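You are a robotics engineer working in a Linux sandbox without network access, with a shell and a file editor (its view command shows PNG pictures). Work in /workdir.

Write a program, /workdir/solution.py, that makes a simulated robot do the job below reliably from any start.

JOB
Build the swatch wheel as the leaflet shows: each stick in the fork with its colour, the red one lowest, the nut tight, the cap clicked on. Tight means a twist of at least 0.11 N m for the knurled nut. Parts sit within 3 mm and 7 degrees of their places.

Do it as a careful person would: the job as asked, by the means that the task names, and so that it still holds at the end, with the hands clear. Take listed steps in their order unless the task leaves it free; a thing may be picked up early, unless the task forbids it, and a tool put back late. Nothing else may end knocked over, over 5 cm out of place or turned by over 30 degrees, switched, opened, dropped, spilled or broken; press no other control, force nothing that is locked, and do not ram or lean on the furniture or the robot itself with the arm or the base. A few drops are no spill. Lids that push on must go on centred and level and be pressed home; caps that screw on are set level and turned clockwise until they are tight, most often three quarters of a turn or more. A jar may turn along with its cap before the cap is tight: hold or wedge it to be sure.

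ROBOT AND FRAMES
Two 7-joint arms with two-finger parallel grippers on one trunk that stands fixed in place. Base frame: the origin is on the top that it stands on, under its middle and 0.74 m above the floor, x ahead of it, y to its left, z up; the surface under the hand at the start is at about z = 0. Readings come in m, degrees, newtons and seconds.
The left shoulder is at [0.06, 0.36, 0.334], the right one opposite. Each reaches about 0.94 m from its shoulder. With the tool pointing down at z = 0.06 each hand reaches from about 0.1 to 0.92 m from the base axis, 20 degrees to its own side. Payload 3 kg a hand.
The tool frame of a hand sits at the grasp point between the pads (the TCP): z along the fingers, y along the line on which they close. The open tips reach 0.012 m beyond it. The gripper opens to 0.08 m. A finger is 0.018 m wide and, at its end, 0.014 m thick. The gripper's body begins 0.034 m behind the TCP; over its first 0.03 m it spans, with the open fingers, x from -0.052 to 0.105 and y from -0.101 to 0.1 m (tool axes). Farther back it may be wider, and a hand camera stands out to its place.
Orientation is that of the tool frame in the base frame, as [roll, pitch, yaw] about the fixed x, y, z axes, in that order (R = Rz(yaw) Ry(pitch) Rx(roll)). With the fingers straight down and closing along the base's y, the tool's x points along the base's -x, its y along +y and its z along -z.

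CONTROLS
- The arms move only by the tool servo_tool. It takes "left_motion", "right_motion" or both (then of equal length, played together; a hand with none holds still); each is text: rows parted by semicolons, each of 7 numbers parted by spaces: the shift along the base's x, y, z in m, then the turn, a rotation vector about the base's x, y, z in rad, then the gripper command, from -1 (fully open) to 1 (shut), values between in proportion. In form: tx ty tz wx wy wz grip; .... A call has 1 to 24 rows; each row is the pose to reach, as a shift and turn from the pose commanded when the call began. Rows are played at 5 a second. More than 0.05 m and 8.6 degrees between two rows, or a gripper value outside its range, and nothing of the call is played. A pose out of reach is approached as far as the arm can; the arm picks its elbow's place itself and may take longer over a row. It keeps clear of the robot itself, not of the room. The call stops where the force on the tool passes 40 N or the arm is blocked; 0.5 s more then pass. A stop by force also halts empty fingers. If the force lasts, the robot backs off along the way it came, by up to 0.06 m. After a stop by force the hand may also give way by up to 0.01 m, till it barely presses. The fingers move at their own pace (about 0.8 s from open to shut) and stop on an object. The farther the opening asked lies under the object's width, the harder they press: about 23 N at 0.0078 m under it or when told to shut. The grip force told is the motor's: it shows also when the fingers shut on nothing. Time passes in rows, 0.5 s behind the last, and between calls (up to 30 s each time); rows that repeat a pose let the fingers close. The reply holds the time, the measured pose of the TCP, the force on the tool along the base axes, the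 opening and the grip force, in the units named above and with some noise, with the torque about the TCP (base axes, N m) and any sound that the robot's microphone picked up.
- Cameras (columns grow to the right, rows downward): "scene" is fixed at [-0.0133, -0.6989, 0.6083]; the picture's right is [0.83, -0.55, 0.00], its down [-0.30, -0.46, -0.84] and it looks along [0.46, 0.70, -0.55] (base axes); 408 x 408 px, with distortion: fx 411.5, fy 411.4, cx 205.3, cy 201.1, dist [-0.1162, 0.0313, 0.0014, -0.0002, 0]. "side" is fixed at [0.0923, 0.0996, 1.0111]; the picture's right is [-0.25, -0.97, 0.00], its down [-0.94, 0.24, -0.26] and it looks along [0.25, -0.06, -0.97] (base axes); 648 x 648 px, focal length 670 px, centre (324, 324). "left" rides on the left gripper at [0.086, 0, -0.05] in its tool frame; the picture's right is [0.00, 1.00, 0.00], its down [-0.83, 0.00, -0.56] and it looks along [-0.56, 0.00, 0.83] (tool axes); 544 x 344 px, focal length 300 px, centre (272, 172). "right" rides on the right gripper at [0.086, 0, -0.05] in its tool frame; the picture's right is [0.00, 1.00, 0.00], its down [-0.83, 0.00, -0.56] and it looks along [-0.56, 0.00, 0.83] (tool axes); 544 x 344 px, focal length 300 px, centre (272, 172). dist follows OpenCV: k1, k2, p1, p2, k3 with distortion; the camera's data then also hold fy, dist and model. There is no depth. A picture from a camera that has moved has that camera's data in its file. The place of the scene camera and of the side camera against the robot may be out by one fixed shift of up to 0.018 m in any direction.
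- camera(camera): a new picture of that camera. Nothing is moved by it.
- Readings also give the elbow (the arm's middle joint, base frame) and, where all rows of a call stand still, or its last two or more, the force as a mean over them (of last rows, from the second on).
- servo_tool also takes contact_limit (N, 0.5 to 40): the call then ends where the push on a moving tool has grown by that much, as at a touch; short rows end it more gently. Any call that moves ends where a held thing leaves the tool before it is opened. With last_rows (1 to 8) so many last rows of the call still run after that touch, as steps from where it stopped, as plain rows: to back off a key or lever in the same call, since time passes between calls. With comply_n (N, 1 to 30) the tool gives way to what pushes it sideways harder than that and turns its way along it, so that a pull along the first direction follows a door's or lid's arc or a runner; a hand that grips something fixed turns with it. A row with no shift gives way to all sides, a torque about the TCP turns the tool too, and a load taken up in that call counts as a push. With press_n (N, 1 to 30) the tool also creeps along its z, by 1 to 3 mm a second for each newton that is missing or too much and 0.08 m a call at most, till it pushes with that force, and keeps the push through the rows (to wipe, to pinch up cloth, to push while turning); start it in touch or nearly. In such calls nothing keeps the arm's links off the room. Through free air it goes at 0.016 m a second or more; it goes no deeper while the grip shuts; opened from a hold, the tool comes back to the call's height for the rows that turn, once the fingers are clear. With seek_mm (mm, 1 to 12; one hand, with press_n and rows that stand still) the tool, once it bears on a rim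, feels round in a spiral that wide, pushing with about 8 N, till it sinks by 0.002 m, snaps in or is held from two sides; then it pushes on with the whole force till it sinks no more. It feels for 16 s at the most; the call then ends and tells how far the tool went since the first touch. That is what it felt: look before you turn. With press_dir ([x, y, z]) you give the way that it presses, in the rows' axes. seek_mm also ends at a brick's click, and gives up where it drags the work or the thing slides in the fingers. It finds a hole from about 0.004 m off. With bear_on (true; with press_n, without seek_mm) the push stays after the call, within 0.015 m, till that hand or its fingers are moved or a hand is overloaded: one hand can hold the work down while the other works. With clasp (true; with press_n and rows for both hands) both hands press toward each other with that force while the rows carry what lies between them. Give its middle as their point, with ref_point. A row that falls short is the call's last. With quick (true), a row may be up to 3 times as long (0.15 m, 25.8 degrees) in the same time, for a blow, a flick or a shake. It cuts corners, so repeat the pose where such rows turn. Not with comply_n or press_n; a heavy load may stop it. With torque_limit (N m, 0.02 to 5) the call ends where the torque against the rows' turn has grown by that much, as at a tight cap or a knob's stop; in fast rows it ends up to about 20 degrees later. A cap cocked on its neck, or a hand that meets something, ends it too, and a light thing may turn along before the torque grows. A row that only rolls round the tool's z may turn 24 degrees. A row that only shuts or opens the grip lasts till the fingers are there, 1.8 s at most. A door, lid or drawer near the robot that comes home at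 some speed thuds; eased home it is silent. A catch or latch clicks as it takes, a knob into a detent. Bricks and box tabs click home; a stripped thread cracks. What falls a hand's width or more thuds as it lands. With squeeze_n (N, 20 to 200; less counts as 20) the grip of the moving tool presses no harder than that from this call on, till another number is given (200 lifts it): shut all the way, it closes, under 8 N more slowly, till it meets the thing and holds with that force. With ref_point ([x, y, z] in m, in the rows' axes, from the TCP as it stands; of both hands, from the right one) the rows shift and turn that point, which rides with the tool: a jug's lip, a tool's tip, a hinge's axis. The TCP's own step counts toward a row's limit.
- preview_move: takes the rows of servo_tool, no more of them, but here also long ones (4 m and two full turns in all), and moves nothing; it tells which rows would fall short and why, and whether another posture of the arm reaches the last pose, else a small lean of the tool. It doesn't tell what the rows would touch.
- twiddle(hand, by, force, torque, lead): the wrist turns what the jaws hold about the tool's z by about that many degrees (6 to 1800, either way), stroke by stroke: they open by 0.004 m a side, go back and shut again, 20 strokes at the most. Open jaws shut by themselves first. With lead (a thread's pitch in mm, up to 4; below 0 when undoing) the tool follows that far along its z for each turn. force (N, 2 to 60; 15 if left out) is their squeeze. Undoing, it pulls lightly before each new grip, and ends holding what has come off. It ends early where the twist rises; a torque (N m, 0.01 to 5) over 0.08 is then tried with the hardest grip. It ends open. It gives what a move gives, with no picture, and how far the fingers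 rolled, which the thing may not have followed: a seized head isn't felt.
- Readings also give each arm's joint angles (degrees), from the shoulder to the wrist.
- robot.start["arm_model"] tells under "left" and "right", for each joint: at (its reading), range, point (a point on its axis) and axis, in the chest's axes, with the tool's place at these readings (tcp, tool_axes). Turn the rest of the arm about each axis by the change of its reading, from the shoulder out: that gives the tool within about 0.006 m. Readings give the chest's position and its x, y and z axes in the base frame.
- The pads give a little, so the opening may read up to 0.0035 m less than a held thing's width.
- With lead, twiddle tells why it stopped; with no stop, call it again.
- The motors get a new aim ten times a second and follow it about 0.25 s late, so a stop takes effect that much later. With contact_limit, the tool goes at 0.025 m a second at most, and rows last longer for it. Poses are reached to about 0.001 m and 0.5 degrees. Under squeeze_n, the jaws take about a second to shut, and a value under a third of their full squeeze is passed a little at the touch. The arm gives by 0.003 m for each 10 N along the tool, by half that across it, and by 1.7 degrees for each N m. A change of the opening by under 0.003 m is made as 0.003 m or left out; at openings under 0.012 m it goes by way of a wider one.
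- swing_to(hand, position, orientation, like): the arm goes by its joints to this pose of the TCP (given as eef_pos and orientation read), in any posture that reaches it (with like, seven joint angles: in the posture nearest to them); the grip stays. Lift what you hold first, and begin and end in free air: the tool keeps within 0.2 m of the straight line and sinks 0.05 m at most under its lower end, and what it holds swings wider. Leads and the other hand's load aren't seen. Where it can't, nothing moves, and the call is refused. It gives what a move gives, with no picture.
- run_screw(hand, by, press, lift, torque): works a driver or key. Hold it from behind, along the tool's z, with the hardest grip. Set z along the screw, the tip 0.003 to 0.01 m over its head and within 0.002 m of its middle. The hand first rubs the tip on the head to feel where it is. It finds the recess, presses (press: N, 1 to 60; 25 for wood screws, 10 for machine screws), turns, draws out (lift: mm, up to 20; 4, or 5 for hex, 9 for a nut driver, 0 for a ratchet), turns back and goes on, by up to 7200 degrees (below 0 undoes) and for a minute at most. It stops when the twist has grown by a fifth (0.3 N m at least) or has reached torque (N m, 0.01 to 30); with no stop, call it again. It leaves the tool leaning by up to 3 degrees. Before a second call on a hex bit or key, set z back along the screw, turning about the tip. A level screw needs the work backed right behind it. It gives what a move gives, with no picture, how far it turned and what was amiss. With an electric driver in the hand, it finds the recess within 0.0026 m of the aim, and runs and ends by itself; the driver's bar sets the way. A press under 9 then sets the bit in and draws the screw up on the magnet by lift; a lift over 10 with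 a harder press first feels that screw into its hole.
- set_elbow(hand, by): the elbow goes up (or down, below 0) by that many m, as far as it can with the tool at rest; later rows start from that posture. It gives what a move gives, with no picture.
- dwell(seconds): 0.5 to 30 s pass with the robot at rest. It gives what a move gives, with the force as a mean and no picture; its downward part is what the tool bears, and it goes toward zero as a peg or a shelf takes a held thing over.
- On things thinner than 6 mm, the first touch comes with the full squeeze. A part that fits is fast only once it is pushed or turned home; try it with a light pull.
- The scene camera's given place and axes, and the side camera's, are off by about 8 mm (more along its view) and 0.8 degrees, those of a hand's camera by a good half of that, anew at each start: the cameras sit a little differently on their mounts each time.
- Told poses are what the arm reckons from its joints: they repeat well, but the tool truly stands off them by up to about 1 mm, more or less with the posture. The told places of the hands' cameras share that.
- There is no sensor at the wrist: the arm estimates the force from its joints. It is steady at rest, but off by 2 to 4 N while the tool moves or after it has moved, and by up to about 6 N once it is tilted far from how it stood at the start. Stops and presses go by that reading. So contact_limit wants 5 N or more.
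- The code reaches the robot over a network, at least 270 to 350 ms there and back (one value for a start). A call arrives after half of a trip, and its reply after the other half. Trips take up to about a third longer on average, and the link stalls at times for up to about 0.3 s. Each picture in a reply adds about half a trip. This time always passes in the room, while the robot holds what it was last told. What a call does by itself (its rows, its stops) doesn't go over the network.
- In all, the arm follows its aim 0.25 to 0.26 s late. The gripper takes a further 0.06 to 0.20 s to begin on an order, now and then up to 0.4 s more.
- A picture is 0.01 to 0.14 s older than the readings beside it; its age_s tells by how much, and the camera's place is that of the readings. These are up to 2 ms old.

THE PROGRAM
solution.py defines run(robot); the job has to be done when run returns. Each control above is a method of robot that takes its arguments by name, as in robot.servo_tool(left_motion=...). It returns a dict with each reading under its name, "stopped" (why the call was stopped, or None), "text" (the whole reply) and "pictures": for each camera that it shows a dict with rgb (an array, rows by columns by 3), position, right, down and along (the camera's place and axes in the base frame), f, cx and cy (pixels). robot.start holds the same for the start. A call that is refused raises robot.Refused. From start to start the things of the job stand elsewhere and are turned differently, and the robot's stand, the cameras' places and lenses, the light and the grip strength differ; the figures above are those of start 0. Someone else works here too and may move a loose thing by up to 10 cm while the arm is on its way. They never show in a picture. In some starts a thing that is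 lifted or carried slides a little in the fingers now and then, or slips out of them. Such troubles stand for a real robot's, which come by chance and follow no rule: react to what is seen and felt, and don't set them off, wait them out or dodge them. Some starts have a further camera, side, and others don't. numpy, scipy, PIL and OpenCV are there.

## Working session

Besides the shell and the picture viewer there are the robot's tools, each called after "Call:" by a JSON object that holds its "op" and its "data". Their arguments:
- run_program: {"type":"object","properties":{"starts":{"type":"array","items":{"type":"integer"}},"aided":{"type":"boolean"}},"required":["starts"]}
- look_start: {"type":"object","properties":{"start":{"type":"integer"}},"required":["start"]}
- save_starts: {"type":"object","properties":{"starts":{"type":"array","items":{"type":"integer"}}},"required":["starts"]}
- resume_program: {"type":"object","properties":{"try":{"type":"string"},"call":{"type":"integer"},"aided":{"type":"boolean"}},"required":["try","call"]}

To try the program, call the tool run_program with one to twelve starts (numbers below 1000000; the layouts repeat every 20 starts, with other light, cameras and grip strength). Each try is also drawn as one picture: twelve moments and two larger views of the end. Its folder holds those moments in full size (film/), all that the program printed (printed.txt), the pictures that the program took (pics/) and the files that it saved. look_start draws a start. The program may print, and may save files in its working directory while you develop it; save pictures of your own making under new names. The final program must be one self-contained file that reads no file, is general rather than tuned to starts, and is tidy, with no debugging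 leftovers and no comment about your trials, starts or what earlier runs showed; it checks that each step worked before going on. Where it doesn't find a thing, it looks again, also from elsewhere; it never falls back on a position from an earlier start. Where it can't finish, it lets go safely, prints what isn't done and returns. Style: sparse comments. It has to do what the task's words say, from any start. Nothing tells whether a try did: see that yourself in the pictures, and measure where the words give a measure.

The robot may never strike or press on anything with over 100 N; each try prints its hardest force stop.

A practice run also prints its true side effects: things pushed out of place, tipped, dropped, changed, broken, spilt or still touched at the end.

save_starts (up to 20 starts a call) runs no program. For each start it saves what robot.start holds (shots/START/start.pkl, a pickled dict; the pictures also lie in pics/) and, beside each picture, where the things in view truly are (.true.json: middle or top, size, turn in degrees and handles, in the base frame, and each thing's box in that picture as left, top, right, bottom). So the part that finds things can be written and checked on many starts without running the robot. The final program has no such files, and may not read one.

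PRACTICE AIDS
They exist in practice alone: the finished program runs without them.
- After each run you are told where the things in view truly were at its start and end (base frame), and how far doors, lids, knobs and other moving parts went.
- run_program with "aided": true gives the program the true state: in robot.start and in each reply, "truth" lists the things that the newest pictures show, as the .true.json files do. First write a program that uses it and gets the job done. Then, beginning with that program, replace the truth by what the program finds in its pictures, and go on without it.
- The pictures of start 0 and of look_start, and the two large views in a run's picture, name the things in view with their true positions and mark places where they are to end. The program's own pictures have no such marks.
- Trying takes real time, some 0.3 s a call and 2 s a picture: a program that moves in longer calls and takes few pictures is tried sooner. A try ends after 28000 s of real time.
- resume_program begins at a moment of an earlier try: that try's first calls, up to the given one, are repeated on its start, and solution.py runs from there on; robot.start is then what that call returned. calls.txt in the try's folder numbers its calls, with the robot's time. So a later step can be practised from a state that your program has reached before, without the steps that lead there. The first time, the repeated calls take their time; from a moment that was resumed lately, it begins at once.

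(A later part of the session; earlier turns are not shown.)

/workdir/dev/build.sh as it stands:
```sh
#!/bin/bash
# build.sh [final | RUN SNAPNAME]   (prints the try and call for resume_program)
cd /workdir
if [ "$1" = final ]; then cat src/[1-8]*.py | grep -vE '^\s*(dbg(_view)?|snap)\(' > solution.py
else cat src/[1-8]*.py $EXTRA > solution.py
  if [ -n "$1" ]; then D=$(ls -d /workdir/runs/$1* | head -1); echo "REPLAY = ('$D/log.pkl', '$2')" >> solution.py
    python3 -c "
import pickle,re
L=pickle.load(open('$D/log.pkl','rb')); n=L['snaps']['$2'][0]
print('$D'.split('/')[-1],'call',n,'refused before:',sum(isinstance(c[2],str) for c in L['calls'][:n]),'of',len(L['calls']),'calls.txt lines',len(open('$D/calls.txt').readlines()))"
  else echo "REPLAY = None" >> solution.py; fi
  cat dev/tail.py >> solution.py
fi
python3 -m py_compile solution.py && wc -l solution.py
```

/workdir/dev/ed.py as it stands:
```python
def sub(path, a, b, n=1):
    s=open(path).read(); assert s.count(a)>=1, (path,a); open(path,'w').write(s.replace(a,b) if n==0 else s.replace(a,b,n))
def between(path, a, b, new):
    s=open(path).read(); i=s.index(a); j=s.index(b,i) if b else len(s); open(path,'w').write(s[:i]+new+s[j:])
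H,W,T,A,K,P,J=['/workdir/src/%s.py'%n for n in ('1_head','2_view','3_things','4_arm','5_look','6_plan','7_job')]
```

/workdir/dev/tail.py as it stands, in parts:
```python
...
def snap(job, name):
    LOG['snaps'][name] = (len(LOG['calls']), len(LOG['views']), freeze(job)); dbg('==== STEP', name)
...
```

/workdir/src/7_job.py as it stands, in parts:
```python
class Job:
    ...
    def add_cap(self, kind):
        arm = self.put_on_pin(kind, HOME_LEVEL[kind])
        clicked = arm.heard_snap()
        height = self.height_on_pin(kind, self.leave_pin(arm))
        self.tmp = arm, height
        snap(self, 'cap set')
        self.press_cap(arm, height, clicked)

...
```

```bash
cd /workdir; cat runs/037_start102/dbg.txt | cut -c1-200; cat dev/summ.py
```

```text
[654]   l [488.5 304.  303.6] w 0.0801 F [0. 0. 0.] q [  4.4 -18.    2.9 142.5   1.1  55.5   6.6] 
[654]   r [ 558.4 -161.6  311.3] w 0.0801 F [0. 0. 0.] q [ 17.2  -0.6   4.5 122.5   0.1  58.2  21.6] 
[654] ==== STEP cap
[654] PLAN cap right 1.03 lean 0 [ 0.  0. 14.] [ 74.06  20.44  -0.   127.27  -0.    32.3  -25.94] [ 38.97  -9.04   0.11 167.86   0.04  21.19  39.03]
[655]   l [299.8 135.7 432.4] w 0.0385 F [-1. -3. -2.] q [ 43.6 -41.5   0.9 141.3  -2.3  81.5  23.4] 
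[656]   l [280.1 419.4 699.6] w 0.0385 F [-2.9 -2.1  0.9] q [-13.5 -39.7  -0.7  97.   -0.4 122.8 -59. ] 
[657]   r [ 245.1 -124.8  427.3] w 0.0164 F [3.1 3.2 1.2] q [ 50.5 -48.2   1.1 146.2   0.4  82.1 -21.4] 
[658]   r [210.5 169.3 114. ] w 0.0164 F [1.9 3.3 2.7] q [ 74.   20.4   0.2 127.3  -0.6  32.4 -25.5] 
[659]   r [210.7 169.2 114.1] w 0.0294 F [1.9 3.4 2.7] q [ 73.9  20.4   0.2 127.3  -0.5  32.3 -25.5] 
[660] view 148 take
[660] part cap [208.09 167.35   0.06] [-2.98 -2.    0.11] 0.857
[661]   r [208.  167.3  39.2] w 0.0294 F [0.8 2.8 1.1] q [ 73.6  30.3   0.7 126.1  -1.4  23.6 -24.7] 
[662] view 149 take
[662] part cap [208.19 167.11   0.04] [ 0.1  -0.24 -0.02] 0.8425
[663]   r [208.2 167.3  14.2] w 0.0294 F [2.3 1.3 1.8] q [ 73.5  34.    0.7 125.   -1.7  21.  -24.4] 
[664]   r [208.2 167.3  14.2] w 0.015 F [2.3 1.3 1.9] q [ 73.5  34.    0.7 125.   -1.7  21.  -24.4] 
[665]   r [207.9 166.7  33.9] w 0.015 F [ 2.1  4.  -1. ] q [ 73.2  31.    0.9 126.1  -1.8  22.9 -24.4] 
[666]   r [207.7 167.3 113.8] w 0.015 F [3.1 3.4 0.7] q [ 74.   20.1   0.4 127.9  -0.6  32.  -25.2] 
[667]   r [ 320.6 -149.5  124.5] w 0.015 F [2.2 3.2 1. ] q [ 38.4  -9.2   0.6 167.8   0.5  21.6  38.5] 
[668]   r [ 320.6 -149.1  124.4] w 0.015 F [2.1 3.2 0.9] q [ 38.5  -9.2   0.6 167.7   0.5  21.6  38.4] 
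[669] view 150 put_on_pin
[669] base [ 319.36 -148.94   -0.11] [ 0.   -0.   -0.18] 0.9535
[669] held cap [ 0.14 -0.01  0.15] [0.   0.02 0.  ] 0.9865 [-0.   -0.02  0.29] [ 0.01 -0.14  0.  ] 0.9868
[670]   r [ 319.4 -149.5   98.2] w 0.015 F [2.6 2.2 1. ] q [ 38.3  -3.    0.8 167.7   0.5  15.5  38.4] 
[671] view 151 put_on_pin
[671] held cap [ 0.18 -0.02  0.13] [-0.    0.02 -0.  ] 0.9783 [ 0.16 -0.03  0.17] [-0.01 -0.07 -0.  ] 0.978
[672]   r [ 319.5 -149.6   95.7] w 0.015 F [2.2 2.7 1.7] q [ 38.3  -2.4   0.8 167.6   0.5  15.   38.4] 
[673]   r [ 319.6 -148.7   88.5] w 0.015 F [1.4 2.8 2.1] q [ 38.3  -0.6   0.9 167.4   0.3  13.4  38.6] 
[673] entry [ 0.21  0.22 74.58]
[674]   r [ 319.6 -148.9   87.7] w 0.015 F [3.7 3.  1.7] q [ 38.3  -0.4   0.9 167.4   0.4  13.2  38.6] stopped in row 2 (right hand): the force on the tool changed by as much as was asked; the command
[674] down [ 0.21  0.02 73.78]
[675]   r [ 319.6 -148.8   87.6] w 0.0231 F [3.6 3.  1.7] q [ 38.3  -0.4   0.9 167.4   0.4  13.2  38.6] 
[676]   r [ 319.  -148.9  124.9] w 0.0231 F [2.3 3.5 2.2] q [ 38.1  -9.5   1.2 168.    0.8  21.6  38.4] 
[677] view 152 leave_pin
[677] base [ 319.44 -148.43   -0.13] [ 0.   -0.    0.01] 0.965
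[677] on pin cap 74.1416 0.95
[677] ==== STEP cap set
[678]   r [ 319.2 -148.8  110.4] w 0.0 F [1.7 4.6 2.4] q [ 38.   -6.    1.3 167.9   0.7  18.4  38.4] 
[679]   r [ 319.2 -148.7  106. ] w 0.0 F [2.  3.  1.5] q [ 38.   -4.9   1.4 167.8   0.7  17.3  38.4] 
[680]   r [ 319.9 -147.7  105.7] w 0.0 F [-0.2  3.4  8.5] q [ 37.9  -4.7   1.5 167.6   0.6  17.1  38.5] stopped in row 10 (right hand): the force on the tool changed by as much as was asked; the comma
[680] press 24 False
[681]   r [ 318.9 -148.8  109.8] w 0.0 F [ 3.1  3.3 -0.5] q [ 37.9  -5.9   1.5 168.    0.7  18.   38.4] 
[682]   r [ 319.  -148.9  105.8] w 0.0 F [4.4 4.3 2.5] q [ 37.8  -4.9   1.5 167.9   0.7  17.1  38.5] stopped in row 2 (right hand): the force on the tool changed by as much as was asked; the commanded
[683]   r [ 319.5 -149.3  104.4] w 0.0 F [1.5 2.3 3.5] q [ 37.6  -4.6   1.6 167.8   0.7  16.9  38.3] stopped in row 15 (right hand): the force on the tool changed by as much as was asked; the commande
[683] press 37 True
[684]   r [ 319.4 -148.7  126.2] w 0.0301 F [2.3 1.8 0.2] q [ 37.6  -9.8   1.8 168.    1.   21.8  38.2] 
[685] view 153 press_cap
[685] base [ 319.73 -148.42   -0.01] [ 0.   -0.    0.01] 0.9547
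[685] on pin cap 72.9305 0.8667
[685] ==== STEP end
[686]   r [ 299.7 -284.4  433.8] w 0.0301 F [ 1.   3.7 -0.1] q [ 17.  -58.    0.2 150.    0.4  87.7  -5.7] 
[687]   r [ 280.  -420.1  700. ] w 0.0301 F [2.  3.1 0. ] q [-13.3 -39.7  -0.8  97.   -0.5 122.7 -59.3] 
import sys,glob,re,pickle,numpy as np
def nums(s): return [float(x) for x in re.findall(r'-?\d+\.?\d*(?:e-?\d+)?',s)]
for d in sorted(glob.glob('/workdir/runs/%s*'%sys.argv[1])):
    print('##',d.split('/')[-1]); step=''; hov=0; tw=[]; out=[]; pr=[]
    for l in open(d+'/dbg.txt'):
        m=re.match(r'\[(\d+)\] (.*)',l.rstrip())
        if not m: continue
        n,t=m.groups(); t=re.sub(r' +',' ',t); w=t.split()
        if not w: continue
        if t.startswith('==== STEP'): step=t[10:]; hov=0
        elif w[0] in('hover','entry'):
            hov+=1
            if hov>1: out.append('%s %s retry %d'%(n,step,hov))
        elif w[0]=='held' and w[1]!='free':
            v=nums(t)
            if max(map(abs,v[0:3]))>1 or v[6]<.4: out.append(n+' '+t)
        elif w[0]=='>>' and 'left out' not in t or w[0] in('refused','search'): out.append(n+' '+t[:150])
        elif w[0]=='twiddle': tw.append(w[2])
        elif w[0]=='press': pr.append(w[1]+w[2][0])
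        elif w[0]=='on' and w[2]=='cap': pr.append('%s'%w[3])
        elif w[0]=='on' and (w[2]!='nut' and (abs(float(w[3])-{'collar':12,'washer':49.5}[w[2]])>1.2) or float(w[4])<.5): out.append(n+' '+t)
        elif w[0]=='seated' and float(w[-2])<.6: out.append(n+' '+step+' '+t)
        elif w[0]=='base' and float(w[-1])<.75: out.append(n+' '+t)
        elif w[0] in 'lr' and 'stopped' in t and not re.search('as much as was asked|torque asked',t): out.append(n+' '+step+' '+t[t.index('stopped'):][:110])
    L=pickle.load(open(d+'/log.pkl','rb'))
    for i,c in enumerate(L['calls']):
        if isinstance(c[2],dict):
            for k,v in c[2].items():
                if 'leant' in k or (k=='heard' and v!='snap') or 'touch' in k and 'since' not in k: out.append('%d %s %s'%(i+1,k,v))
    print('\n'.join(out)); print('twiddles',len(tw),tw[-4:],'press',pr)
```

```bash
cd /workdir; python3 - <<'E'
import sys; sys.path.insert(0,'dev')
from ed import *
sub(J,"""        self.tmp = arm, height
        snap(self, 'cap set')
""","")
E
dev/build.sh
```

```text
1714 solution.py
```

Call:
{"op": "run_program", "data": {"starts": [103,104,106,107,108,109,110,111]}}

```text
start 103: the program ran to its end; ended at 1247 s after 640 calls; force stops 0; side effects: none; picture: runs/038_start103/film.png
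truly, at the start (base frame, m): hub collar middle [0.25, -0.134, 0.006], turned -179.0 degrees; red display stick middle [0.271, 0.242, 0.018], turned 20.0 degrees; orange display stick middle [0.399, -0.235, 0.018], turned -13.0 degrees; yellow display stick middle [0.238, 0.332, 0.018], turned 20.0 degrees; green display stick middle [0.293, 0.182, 0.018], turned 20.0 degrees; teal display stick middle [0.384, -0.298, 0.018], turned -13.0 degrees; blue display stick middle [0.26, 0.272, 0.018], turned 20.0 degrees; purple display stick middle [0.406, -0.204, 0.018], turned -13.0 degrees; pink display stick middle [0.369, -0.36, 0.018], turned -13.0 degrees; white display stick middle [0.282, 0.212, 0.018], turned 20.0 degrees; beige display stick middle [0.391, -0.267, 0.018], turned -13.0 degrees; brown display stick middle [0.249, 0.302, 0.018], turned 20.0 degrees; grey display stick middle [0.304, 0.152, 0.018], turned 20.0 degrees; black display stick middle [0.376, -0.329, 0.018], turned -13.0 degrees; hub washer middle [0.511, 0.346, 0.004], turned 82.0 degrees; knurled nut middle [0.332, -0.489, 0.006], turned 78.0 degrees
truly, at the end (base frame, m): red display stick middle [0.313, -0.05, 0.026], turned -180.0 degrees; orange display stick middle [0.32, -0.024, 0.028], turned 152.0 degrees; yellow display stick middle [0.338, -0.004, 0.03], turned 124.0 degrees; green display stick middle [0.362, 0.005, 0.032], turned 97.0 degrees; teal display stick middle [0.388, 0.002, 0.034], turned 70.0 degrees; blue display stick middle [0.41, -0.013, 0.037], turned 42.0 degrees; purple display stick middle [0.422, -0.037, 0.039], turned 14.0 degrees; pink display stick middle [0.422, -0.063, 0.041], turned -14.0 degrees; white display stick middle [0.409, -0.087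, 0.043], turned -42.0 degrees; beige display stick middle [0.388, -0.102, 0.045], turned -69.0 degrees; brown display stick middle [0.362, -0.106, 0.047], turned -97.0 degrees; grey display stick middle [0.336, -0.096, 0.049], turned -125.0 degrees; black display stick middle [0.319, -0.075, 0.051], turned -152.0 degrees; hub washer middle [0.369, -0.05, 0.053], turned 81.0 degrees; knurled nut middle [0.368, -0.05, 0.065], turned 166.0 degrees; post cap middle [0.368, -0.05, 0.082], turned -129.0 degrees
calls 640 views 161 cpu 92

start 104: the program ran to its end; ended at 960 s after 431 calls; force stops 0; side effects: none; picture: runs/038_start104/film.png
truly, at the start (base frame, m): hub collar middle [0.193, -0.135, 0.006], turned 107.0 degrees; red display stick middle [0.314, 0.178, 0.018], turned -16.0 degrees; orange display stick middle [0.284, -0.283, 0.018], turned 33.0 degrees; yellow display stick middle [0.341, 0.271, 0.018], turned -16.0 degrees; green display stick middle [0.296, 0.117, 0.018], turned -16.0 degrees; teal display stick middle [0.319, -0.336, 0.018], turned 33.0 degrees; blue display stick middle [0.323, 0.209, 0.018], turned -16.0 degrees; purple display stick middle [0.267, -0.256, 0.018], turned 33.0 degrees; pink display stick middle [0.354, -0.39, 0.018], turned 33.0 degrees; white display stick middle [0.305, 0.148, 0.018], turned -16.0 degrees; beige display stick middle [0.301, -0.309, 0.018], turned 33.0 degrees; brown display stick middle [0.332, 0.24, 0.018], turned -16.0 degrees; grey display stick middle [0.287, 0.086, 0.018], turned -16.0 degrees; black display stick middle [0.336, -0.363, 0.018], turned 33.0 degrees; hub washer middle [0.114, -0.025, 0.004], turned -163.0 degrees; knurled nut middle [0.452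, -0.068, 0.006], turned 48.0 degrees
truly, at the end (base frame, m): hub collar middle [0.32, -0.05, 0.018], turned 114.0 degrees; red display stick middle [0.264, -0.05, 0.026], turned 180.0 degrees; orange display stick middle [0.27, -0.024, 0.028], turned 152.0 degrees; yellow display stick middle [0.288, -0.004, 0.031], turned 124.0 degrees; green display stick middle [0.313, 0.005, 0.033], turned 97.0 degrees; teal display stick middle [0.319, -0.336, 0.018], turned 33.0 degrees; blue display stick middle [0.339, 0.002, 0.035], turned 69.0 degrees; purple display stick middle [0.267, -0.256, 0.018], turned 33.0 degrees; pink display stick middle [0.354, -0.39, 0.018], turned 33.0 degrees; white display stick middle [0.305, 0.148, 0.018], turned -16.0 degrees; beige display stick middle [0.301, -0.309, 0.018], turned 33.0 degrees; brown display stick middle [0.332, 0.24, 0.018], turned -16.0 degrees; grey display stick middle [0.287, 0.086, 0.018], turned -16.0 degrees; black display stick middle [0.336, -0.363, 0.018], turned 33.0 degrees; hub washer middle [0.181, 0.03, 0.004], turned -98.0 degrees; knurled nut middle [0.452, -0.068, 0.006], turned 48.0 degrees

A view is left out: the right arm finds no clear way
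A view is left out: the right arm finds no clear way
A view is left out: the right arm finds no clear way
A view is left out: the right arm finds no clear way
A view is left out: the right arm finds no clear way
A view is left out: the right arm finds no clear way
A view is left out: the right arm finds no clear way
A view is left out: the right arm finds no clear way
A view is left out: the right arm finds no clear way
A view is left out: the right arm finds no clear way
A view is left out: the right arm finds no clear way
A view is left out: the right arm finds no clear way
A view is left out: the right arm finds no clear way
A view is left out: the right arm finds no clear way
A view is left out: the right arm finds no clear way
Setback: the collar is nowhere to be seen
A view is left out: the right arm finds no clear way
A view is left out: the right arm finds no clear way
A view is left out: the right arm finds no clear way
A view is left out: the right arm finds no clear way
A view is left out: the right arm finds no clear way
A view is left out: the right arm finds no clear way
A view is left out: the right arm finds no clear way
A view is left out: the right arm finds no clear way
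A view is left out: the right arm finds no clear way
A view is left out: the right arm finds no clear way
A view is left out: the right arm finds no clear way
A view is left out: the right arm finds no clear way
A view is left out: the right arm finds no clear way
A view is left out: the right arm finds no clear way
A view is left out: the right arm finds no clear way
A view is left out: the right arm finds no clear way
A view is left out: the right arm finds no clear way
A view is left out: the right arm finds no clear way
A view is left out: the right arm finds no clear way
A view is left out: the right arm finds no clear way
Setback: the orange stick cannot be reached
Setback: the orange stick cannot be reached
Setback: the orange stick cannot be reached
Setback: the yellow stick cannot be reached
Setback: the green stick cannot be reached
Setback: the teal stick cannot be reached
Setback: the teal stick cannot be reached
Setback: the blue stick cannot be reached
Setback: the blue stick cannot be reached
Setback: the blue stick cannot be reached
Setback: the blue stick cannot be reached
Setback: the blue stick cannot be reached
Setback: the blue stick cannot be reached
Not done from blue
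calls 431 views 119 cpu 394

start 106: the program ran to its end; ended at 1082 s after 556 calls; force stops 2, the hardest at 40 N; side effects: none; picture: runs/038_start106/film.png
truly, at the start (base frame, m): hub collar middle [0.249, 0.167, 0.006], turned -23.0 degrees; red display stick middle [0.379, 0.124, 0.018], turned -3.0 degrees; orange display stick middle [0.434, -0.329, 0.018], turned -7.0 degrees; yellow display stick middle [0.384, 0.22, 0.018], turned -3.0 degrees; green display stick middle [0.375, 0.06, 0.018], turned -3.0 degrees; teal display stick middle [0.426, -0.392, 0.018], turned -7.0 degrees; blue display stick middle [0.381, 0.156, 0.018], turned -3.0 degrees; purple display stick middle [0.438, -0.297, 0.018], turned -7.0 degrees; pink display stick middle [0.418, -0.456, 0.018], turned -7.0 degrees; white display stick middle [0.377, 0.092, 0.018], turned -3.0 degrees; beige display stick middle [0.43, -0.36, 0.018], turned -7.0 degrees; brown display stick middle [0.382, 0.188, 0.018], turned -3.0 degrees; grey display stick middle [0.373, 0.028, 0.018], turned -3.0 degrees; black display stick middle [0.422, -0.424, 0.018], turned -7.0 degrees; hub washer middle [0.482, 0.081, 0.004], turned 11.0 degrees; knurled nut middle [0.51, -0.184, 0.006], turned 100.0 degrees
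truly, at the end (base frame, m): hub collar middle [0.368, -0.15, 0.018], turned -23.0 degrees; red display stick middle [0.313, -0.15, 0.026], turned 180.0 degrees; orange display stick middle [0.318, -0.124, 0.028], turned 153.0 degrees; yellow display stick middle [0.336, -0.104, 0.03], turned 125.0 degrees; green display stick middle [0.361, -0.095, 0.032], turned 97.0 degrees; teal display stick middle [0.387, -0.098, 0.034], turned 69.0 degrees; blue display stick middle [0.409, -0.113, 0.036], turned 42.0 degrees; purple display stick middle [0.421, -0.137, 0.039], turned 14.0 degrees; pink display stick middle [0.422, -0.163, 0.041], turned -13.0 degrees; white display stick middle [0.409, -0.187, 0.043], turned -42.0 degrees; beige display stick middle [0.388, -0.202, 0.045], turned -69.0 degrees; brown display stick middle [0.361, -0.204, 0.047], turned -97.0 degrees; grey display stick middle [0.337, -0.196, 0.049], turned -124.0 degrees; black display stick middle [0.319, -0.175, 0.051], turned -152.0 degrees; hub washer middle [0.368, -0.15, 0.053], turned 157.0 degrees; knurled nut middle [0.368, -0.15, 0.065], turned -169.0 degrees
calls 556 views 142 cpu 54

start 107: the program ran to its end; ended at 1364 s after 651 calls; force stops 0; side effects: none; picture: runs/038_start107/film.png
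truly, at the start (base frame, m): hub collar middle [0.169, 0.027, 0.006], turned 69.0 degrees; red display stick middle [0.326, 0.165, 0.018], turned -16.0 degrees; orange display stick middle [0.338, -0.36, 0.018], turned 4.0 degrees; yellow display stick middle [0.353, 0.257, 0.018], turned -16.0 degrees; green display stick middle [0.308, 0.104, 0.018], turned -16.0 degrees; teal display stick middle [0.342, -0.424, 0.018], turned 4.0 degrees; blue display stick middle [0.335, 0.196, 0.018], turned -16.0 degrees; purple display stick middle [0.336, -0.328, 0.018], turned 4.0 degrees; pink display stick middle [0.347, -0.487, 0.018], turned 4.0 degrees; white display stick middle [0.317, 0.134, 0.018], turned -16.0 degrees; beige display stick middle [0.34, -0.392, 0.018], turned 4.0 degrees; brown display stick middle [0.344, 0.226, 0.018], turned -16.0 degrees; grey display stick middle [0.299, 0.073, 0.018], turned -16.0 degrees; black display stick middle [0.345, -0.455, 0.018], turned 4.0 degrees; hub washer middle [0.113, -0.038, 0.004], turned 21.0 degrees; knurled nut middle [0.137, -0.214, 0.006], turned -65.0 degrees
truly, at the end (base frame, m): hub collar middle [0.321, -0.15, 0.018], turned -90.0 degrees; red display stick middle [0.264, -0.151, 0.026], turned -180.0 degrees; orange display stick middle [0.271, -0.125, 0.028], turned 153.0 degrees; yellow display stick middle [0.289, -0.104, 0.03], turned 125.0 degrees; green display stick middle [0.313, -0.095, 0.032], turned 97.0 degrees; teal display stick middle [0.339, -0.098, 0.034], turned 69.0 degrees; blue display stick middle [0.362, -0.113, 0.037], turned 42.0 degrees; purple display stick middle [0.374, -0.137, 0.039], turned 14.0 degrees; pink display stick middle [0.374, -0.163, 0.041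], turned -13.0 degrees; white display stick middle [0.362, -0.187, 0.043], turned -41.0 degrees; beige display stick middle [0.339, -0.202, 0.045], turned -69.0 degrees; brown display stick middle [0.314, -0.205, 0.047], turned -97.0 degrees; grey display stick middle [0.289, -0.196, 0.049], turned -124.0 degrees; black display stick middle [0.272, -0.176, 0.051], turned -152.0 degrees; hub washer middle [0.32, -0.15, 0.053], turned 176.0 degrees; knurled nut middle [0.32, -0.15, 0.065], turned -162.0 degrees
A view is left out: a place is out of reach of the right arm
A view is left out: a place is out of reach of the left arm
Setback: the right arm finds no clear way
calls 651 views 154 cpu 138

start 108: the program ran to its end; ended at 1028 s after 550 calls; force stops 2, the hardest at 40 N; side effects: none; picture: runs/038_start108/film.png
truly, at the start (base frame, m): hub collar middle [0.171, 0.263, 0.006], turned -121.0 degrees; red display stick middle [0.336, 0.183, 0.018], turned 14.0 degrees; orange display stick middle [0.442, -0.264, 0.018], turned 29.0 degrees; yellow display stick middle [0.313, 0.276, 0.018], turned 14.0 degrees; green display stick middle [0.351, 0.121, 0.018], turned 14.0 degrees; teal display stick middle [0.473, -0.32, 0.018], turned 29.0 degrees; blue display stick middle [0.329, 0.214, 0.018], turned 14.0 degrees; purple display stick middle [0.426, -0.236, 0.018], turned 29.0 degrees; pink display stick middle [0.504, -0.376, 0.018], turned 29.0 degrees; white display stick middle [0.344, 0.152, 0.018], turned 14.0 degrees; beige display stick middle [0.457, -0.292, 0.018], turned 29.0 degrees; brown display stick middle [0.321, 0.245, 0.018], turned 14.0 degrees; grey display stick middle [0.359, 0.09, 0.018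], turned 14.0 degrees; black display stick middle [0.488, -0.348, 0.018], turned 29.0 degrees; hub washer middle [0.455, 0.395, 0.004], turned -67.0 degrees; knurled nut middle [0.12, -0.241, 0.006], turned 142.0 degrees
truly, at the end (base frame, m): hub collar middle [0.37, -0.05, 0.018], turned -79.0 degrees; red display stick middle [0.314, -0.05, 0.026], turned 180.0 degrees; orange display stick middle [0.32, -0.025, 0.028], turned 153.0 degrees; yellow display stick middle [0.338, -0.005, 0.031], turned 125.0 degrees; green display stick middle [0.363, 0.005, 0.033], turned 97.0 degrees; teal display stick middle [0.473, -0.32, 0.018], turned 29.0 degrees; blue display stick middle [0.39, 0.002, 0.035], turned 69.0 degrees; purple display stick middle [0.426, -0.236, 0.018], turned 29.0 degrees; pink display stick middle [0.504, -0.376, 0.018], turned 29.0 degrees; white display stick middle [0.344, 0.152, 0.018], turned 14.0 degrees; beige display stick middle [0.457, -0.292, 0.018], turned 29.0 degrees; brown display stick middle [0.321, 0.245, 0.018], turned 14.0 degrees; grey display stick middle [0.359, 0.09, 0.018], turned 14.0 degrees; black display stick middle [0.488, -0.348, 0.018], turned 29.0 degrees; hub washer middle [0.455, 0.395, 0.004], turned -67.0 degrees; knurled nut middle [0.181, -0.03, 0.006], turned 82.0 degrees
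Setback: the stick does not go on the pin
Setback: the stick does not go on the pin
Setback: the yellow stick is not where it was
Setback: the teal stick cannot be reached
Setback: the blue stick cannot be reached
Setback: the blue stick cannot be reached
Setback: the blue stick cannot be reached
Setback: the blue stick cannot be reached
Setback: the blue stick cannot be reached
Setback: the blue stick cannot be reached
Not done from blue
calls 550 views 145 cpu 185

start 109: the program ran to its end; ended at 1163 s after 591 calls; force stops 1, the hardest at 40 N; side effects: none; picture: runs/038_start109/film.png
truly, at the start (base frame, m): hub collar middle [0.274, 0.086, 0.006], turned 69.0 degrees; red display stick middle [0.415, 0.181, 0.018], turned 13.0 degrees; orange display stick middle [0.3, -0.264, 0.018], turned -1.0 degrees; yellow display stick middle [0.394, 0.274, 0.018], turned 13.0 degrees; green display stick middle [0.43, 0.118, 0.018], turned 13.0 degrees; teal display stick middle [0.299, -0.328, 0.018], turned -1.0 degrees; blue display stick middle [0.408, 0.212, 0.018], turned 13.0 degrees; purple display stick middle [0.301, -0.232, 0.018], turned -1.0 degrees; pink display stick middle [0.298, -0.392, 0.018], turned -1.0 degrees; white display stick middle [0.422, 0.15, 0.018], turned 13.0 degrees; beige display stick middle [0.3, -0.296, 0.018], turned -1.0 degrees; brown display stick middle [0.401, 0.243, 0.018], turned 13.0 degrees; grey display stick middle [0.437, 0.087, 0.018], turned 13.0 degrees; black display stick middle [0.298, -0.36, 0.018], turned -1.0 degrees; hub washer middle [0.292, 0.195, 0.004], turned -16.0 degrees; knurled nut middle [0.48, -0.27, 0.006], turned 149.0 degrees
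truly, at the end (base frame, m): hub collar middle [0.319, -0.1, 0.018], turned 68.0 degrees; red display stick middle [0.263, -0.1, 0.026], turned -180.0 degrees; orange display stick middle [0.269, -0.075, 0.028], turned 153.0 degrees; yellow display stick middle [0.288, -0.055, 0.03], turned 125.0 degrees; green display stick middle [0.312, -0.045, 0.032], turned 97.0 degrees; teal display stick middle [0.338, -0.048, 0.034], turned 70.0 degrees; blue display stick middle [0.361, -0.063, 0.037], turned 42.0 degrees; purple display stick middle [0.372, -0.087, 0.039], turned 14.0 degrees; pink display stick middle [0.373, -0.113, 0.041], turned -14.0 degrees; white display stick middle [0.361, -0.137, 0.043], turned -41.0 degrees; beige display stick middle [0.338, -0.152, 0.045], turned -69.0 degrees; brown display stick middle [0.313, -0.155, 0.047], turned -96.0 degrees; grey display stick middle [0.287, -0.145, 0.049], turned -124.0 degrees; black display stick middle [0.27, -0.126, 0.051], turned -152.0 degrees; hub washer middle [0.319, -0.1, 0.053], turned -114.0 degrees; knurled nut middle [0.319, -0.1, 0.065], turned -120.0 degrees
A view is left out: a place is out of reach of the right arm
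Setback: the cap cannot be reached
Setback: the cap cannot be reached
Setback: the cap cannot be reached
Setback: the cap cannot be reached
Setback: the cap cannot be reached
Setback: the cap cannot be reached
Setback: the cap cannot be reached
Setback: the cap cannot be reached
Setback: the cap cannot be reached
Not done from cap
calls 591 views 149 cpu 66

start 110: the program ran to its end; ended at 1144 s after 601 calls; force stops 0; side effects: none; picture: runs/038_start110/film.png
truly, at the start (base frame, m): hub collar middle [0.241, 0.186, 0.006], turned 142.0 degrees; red display stick middle [0.354, 0.212, 0.018], turned -14.0 degrees; orange display stick middle [0.296, -0.264, 0.018], turned 30.0 degrees; yellow display stick middle [0.377, 0.305, 0.018], turned -14.0 degrees; green display stick middle [0.339, 0.15, 0.018], turned -14.0 degrees; teal display stick middle [0.328, -0.32, 0.018], turned 30.0 degrees; blue display stick middle [0.362, 0.243, 0.018], turned -14.0 degrees; purple display stick middle [0.28, -0.237, 0.018], turned 30.0 degrees; pink display stick middle [0.36, -0.375, 0.018], turned 30.0 degrees; white display stick middle [0.347, 0.181, 0.018], turned -14.0 degrees; beige display stick middle [0.312, -0.292, 0.018], turned 30.0 degrees; brown display stick middle [0.37, 0.274, 0.018], turned -14.0 degrees; grey display stick middle [0.332, 0.119, 0.018], turned -14.0 degrees; black display stick middle [0.344, -0.348, 0.018], turned 30.0 degrees; hub washer middle [0.235, 0.011, 0.004], turned 159.0 degrees; knurled nut middle [0.494, -0.105, 0.006], turned 2.0 degrees
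truly, at the end (base frame, m): hub collar middle [0.37, -0.05, 0.018], turned 42.0 degrees; red display stick middle [0.314, -0.05, 0.026], turned 180.0 degrees; orange display stick middle [0.321, -0.024, 0.028], turned 152.0 degrees; yellow display stick middle [0.339, -0.004, 0.03], turned 124.0 degrees; green display stick middle [0.363, 0.005, 0.032], turned 97.0 degrees; teal display stick middle [0.39, 0.002, 0.034], turned 69.0 degrees; blue display stick middle [0.412, -0.013, 0.037], turned 41.0 degrees; purple display stick middle [0.424, -0.036, 0.039], turned 14.0 degrees; pink display stick middle [0.423, -0.063, 0.041], turned -14.0 degrees; white display stick middle [0.411, -0.087, 0.043], turned -41.0 degrees; beige display stick middle [0.389, -0.102, 0.045], turned -69.0 degrees; brown display stick middle [0.363, -0.105, 0.047], turned -97.0 degrees; grey display stick middle [0.338, -0.095, 0.049], turned -124.0 degrees; black display stick middle [0.321, -0.075, 0.051], turned -152.0 degrees; hub washer middle [0.37, -0.05, 0.053], turned 159.0 degrees; knurled nut middle [0.37, -0.05, 0.065], turned 93.0 degrees
calls 601 views 150 cpu 65

start 111: the program ran to its end; ended at 1178 s after 631 calls; force stops 0; side effects: none; picture: runs/038_start111/film.png
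truly, at the start (base frame, m): hub collar middle [0.292, 0.125, 0.006], turned 82.0 degrees; red display stick middle [0.451, 0.225, 0.018], turned -24.0 degrees; orange display stick middle [0.357, -0.288, 0.018], turned 8.0 degrees; yellow display stick middle [0.49, 0.313, 0.018], turned -24.0 degrees; green display stick middle [0.425, 0.167, 0.018], turned -24.0 degrees; teal display stick middle [0.365, -0.352, 0.018], turned 8.0 degrees; blue display stick middle [0.464, 0.254, 0.018], turned -24.0 degrees; purple display stick middle [0.352, -0.257, 0.018], turned 8.0 degrees; pink display stick middle [0.374, -0.415, 0.018], turned 8.0 degrees; white display stick middle [0.438, 0.196, 0.018], turned -24.0 degrees; beige display stick middle [0.361, -0.32, 0.018], turned 8.0 degrees; brown display stick middle [0.477, 0.283, 0.018], turned -24.0 degrees; grey display stick middle [0.412, 0.137, 0.018], turned -24.0 degrees; black display stick middle [0.369, -0.384, 0.018], turned 8.0 degrees; hub washer middle [0.108, 0.091, 0.004], turned 2.0 degrees; knurled nut middle [0.121, -0.155, 0.006], turned 16.0 degrees
truly, at the end (base frame, m): hub collar middle [0.37, -0.049, 0.018], turned 80.0 degrees; red display stick middle [0.314, -0.049, 0.026], turned 180.0 degrees; orange display stick middle [0.32, -0.023, 0.028], turned 152.0 degrees; yellow display stick middle [0.338, -0.003, 0.03], turned 125.0 degrees; green display stick middle [0.363, 0.006, 0.032], turned 97.0 degrees; teal display stick middle [0.389, 0.003, 0.034], turned 70.0 degrees; blue display stick middle [0.411, -0.011, 0.037], turned 42.0 degrees; purple display stick middle [0.424, -0.036, 0.039], turned 14.0 degrees; pink display stick middle [0.424, -0.061, 0.041], turned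 -14.0 degrees; white display stick middle [0.411, -0.085, 0.043], turned -41.0 degrees; beige display stick middle [0.389, -0.1, 0.045], turned -69.0 degrees; brown display stick middle [0.363, -0.103, 0.047], turned -97.0 degrees; grey display stick middle [0.338, -0.094, 0.049], turned -124.0 degrees; black display stick middle [0.321, -0.074, 0.051], turned -152.0 degrees; hub washer middle [0.37, -0.048, 0.053], turned 143.0 degrees; knurled nut middle [0.37, -0.049, 0.065], turned 158.0 degrees
calls 631 views 154 cpu 66
```

```bash
cd /workdir; python3 dev/summ.py 038 | cut -c1-220
```

```text
## 038_start103
186 >> slid collar
195 collar stopped in row 5 (left hand): it sank and bears again, or is held from two sides; the commanded pose is now th
195 collar retry 2
214 held red [ 1.06 -0.18 0.21] [-0.04 0.01 0.14] 0.875 [ 0.66 -0.07 1.76] [ 0.11 -1.14 0.08] 0.9464
214 >> slid red
437 brown seated [3. 1.5 0. ] 0.5748 0.5748
484 black retry 2
490 black seated [ 0. 0. -0.7] 0.5977 0.5977
twiddles 19 ['50.0', '50.0', '22.0', '2.0'] press ['73.6139', '24T', '72.6484']
## 038_start104
90 >> Setback: the orange stick cannot be reached
95 search found orange [ 237.28 -312.75 17.08]
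95 >> Setback: the yellow stick cannot be reached
98 search found yellow [ 237.34 -312.87 17.08]
98 >> Setback: the blue stick cannot be reached
101 search found blue [ 273.62 -366.74 1.2 ]
101 >> Setback: the blue stick cannot be reached
104 search found blue [ 273.73 -366.81 1.18]
104 >> Setback: the blue stick cannot be reached
104 >> Setback: the purple stick cannot be reached
107 search found purple [ 219.78 -286. 16.87]
107 >> Setback: the beige stick cannot be reached
110 search found beige [ 256. -339.43 1.12]
110 >> Setback: the beige stick cannot be reached
113 search found beige [ 255.91 -339.84 1.07]
113 >> Setback: the beige stick cannot be reached
113 >> Setback: the brown stick cannot be reached
116 search found brown [ 289.57 -393.41 16.71]
116 >> Setback: the grey stick cannot be reached
122 search found grey [ 217.54 -283.93 1.16]
122 >> Setback: the grey stick cannot be reached
132 search found grey [230.75 93.83 0.98]
132 >> Setback: the grey stick cannot be reached
132 >> Setback: the black stick cannot be reached
136 search found black [ 291.15 -393.38 1.04]
136 >> Setback: the black stick cannot be reached
139 search found black [ 289.45 -393.48 16.7 ]
168 >> Setback: the right arm finds no clear way
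168 >> Setback: the cap is nowhere to be seen
171 search found cap [ 549.89 -299.22 7.71]
180 >> Setback: the right arm finds no clear way
180 >> Setback: the right arm finds no clear way
180 >> Setback: the collar is nowhere to be seen
191 search found collar [ 192.34 -134.74 -0.02]
213 on pin collar 10.4633 0.666
228 held red [-0.23 -0.05 -0.07] [-0.01 -0.02 0. ] 0.2804 [-15.15 -0.23 9.19] [-0.03 10.65 -0.04] 0.2048
237 >> Setback: the orange stick cannot be reached
240 search found orange [ 233.83 -313.31 1.13]
240 >> Setback: the orange stick cannot be reached
243 search found orange [ 234.28 -313.43 1.15]
243 >> Setback: the orange stick cannot be reached
246 search found orange [ 237.34 -312.9 16.95]
269 orange retry 2
277 orange retry 3
285 orange retry 4
291 >> Setback: the yellow stick cannot be reached
301 search found yellow [287.43 285.55 16.91]
324 >> Setback: the green stick cannot be reached
327 search found green [242.7 132.12 16.81]
348 >> Setback: the teal stick cannot be reached
351 search found teal [272.39 231.09 0.98]
351 >> Setback: the teal stick cannot be reached
356 search found teal [269.25 224.58 16.87]
379 >> Setback: the blue stick cannot be reached
394 search found blue [320.27 -65.02 17.05]
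394 >> Setback: the blue stick cannot be reached
403 search found blue [319.5 -64.22 17.03]
403 >> Setback: the blue stick cannot be reached
412 search found blue [320.38 -64.49 17.07]
412 >> Setback: the blue stick cannot be reached
421 search found blue [320.45 -64.35 17.06]
421 >> Setback: the blue stick cannot be reached
430 search found blue [319.35 -77.35 1.05]
430 >> Setback: the blue stick cannot be reached
430 >> Not done from blue
twiddles 0 [] press []
## 038_start106
416 washer stopped in row 2 (right hand): the force on the tool passed its limit at 40 N (the readings are from after the
552 cap stopped in row 13 (right hand): the force on the tool passed its limit at 40 N (the readings are from after th
twiddles 19 ['79.0', '50.0', '2.0', '11.0'] press ['73.8173', '24F', '37T', '72.6787']
## 038_start107
150 refused it found no way there; nothing moved
151 refused it found no way there; nothing moved
152 refused it found no way there; nothing moved
153 refused it found no way there; nothing moved
189 >> slid collar
211 >> slid red
494 >> slid washer
512 >> Setback: the right arm finds no clear way
521 search found nut [ 569.88 -389.58 -0.05]
547 nut retry 2
twiddles 18 ['140.0', '101.0', '12.0', '12.0'] press ['74.0242', '24T', '72.5382']
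## 038_start108
184 >> slid collar
193 collar stopped in row 5 (right hand): it sank and bears again, or is held from two sides; the commanded pose is now t
193 collar retry 2
241 orange retry 2
249 orange retry 3
257 orange retry 4
265 orange retry 5
273 orange retry 6
276 >> Setback: the stick does not go on the pin
286 search found orange [153.91 59.8 0.77]
293 orange stopped in row 2 (right hand): the force on the tool passed its limit at 40 N (the readings are from after the
302 orange retry 7
310 orange retry 8
318 orange retry 9
326 orange retry 10
334 orange retry 11
342 orange retry 12
345 >> Setback: the stick does not go on the pin
355 search found orange [179.81 93.74 0.83]
364 orange stopped in row 1 (right hand): the force on the tool passed its limit at 40 N (the readings are from after the
372 orange retry 13
380 orange retry 14
388 orange retry 15
396 orange retry 16
404 orange retry 17
413 >> Setback: the yellow stick is not where it was
426 search found yellow [258.8 263.07 16.96]
470 >> Setback: the teal stick cannot be reached
475 search found teal [274.89 200.91 16.9 ]
498 >> Setback: the blue stick cannot be reached
513 search found blue [372.45 -64.33 17.08]
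513 >> Setback: the blue stick cannot be reached
522 search found blue [372.23 -64.07 17.03]
522 >> Setback: the blue stick cannot be reached
531 search found blue [372.22 -64.27 17.02]
531 >> Setback: the blue stick cannot be reached
540 search found blue [371.88 -64.04 17.07]
540 >> Setback: the blue stick cannot be reached
549 search found blue [372.27 -64.23 17.06]
549 >> Setback: the blue stick cannot be reached
549 >> Not done from blue
twiddles 0 [] press []
## 038_start109
97 >> Setback: the cap cannot be reached
101 search found cap [ 112.43 -450.82 7.68]
104 >> Setback: the cap cannot be reached
108 search found cap [ 112.44 -450.66 7.68]
111 >> Setback: the cap cannot be reached
127 >> slid collar
136 collar stopped in row 5 (right hand): the force on the tool passed its limit at 40 N (the readings are from after the
136 collar retry 2
440 black seated [0. 0. 0.] 0.5871 0.5871
553 >> Setback: the cap cannot be reached
557 search found cap [ 112.82 -450.69 7.68]
560 >> Setback: the cap cannot be reached
564 search found cap [ 112.47 -450.89 7.67]
567 >> Setback: the cap cannot be reached
571 search found cap [ 112.69 -450.89 7.68]
574 >> Setback: the cap cannot be reached
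578 search found cap [ 112.4 -451.04 7.68]
581 >> Setback: the cap cannot be reached
585 search found cap [ 112.47 -450.98 7.68]
588 >> Setback: the cap cannot be reached
588 >> Not done from cap
twiddles 18 ['140.0', '106.0', '38.0', '2.0'] press []
## 038_start110
110 refused it found no way there; nothing moved
111 refused it found no way there; nothing moved
112 refused it found no way there; nothing moved
113 refused it found no way there; nothing moved
114 refused it found no way there; nothing moved
205 orange retry 2
464 >> slid washer
475 washer stopped in row 5 (left hand): it sank and bears again, or is held from two sides; the commanded pose is now th
475 washer retry 2
twiddles 18 ['140.0', '71.0', '22.0', '18.0'] press ['73.9968', '24T', '72.9552']
## 038_start111
162 >> slid collar
171 collar stopped in row 5 (right hand): it sank and bears again, or is held from two sides; the commanded pose is now t
171 collar retry 2
616 held cap [0. 0. 0.] [-0. -0. 0.] 0.0 [-1.95 0. 2.05] [ 0. -6. -0.] 0.0
618 held cap [ 0. 0. -0.] [-0. -0. 0.] 0.0 [0.28 0.01 0.08] [-0. -5.05 -0. ] 0.9167
618 >> slid cap
twiddles 20 ['50.0', '50.0', '1.0', '0.0'] press ['73.9133', '24T', '72.7097']
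```

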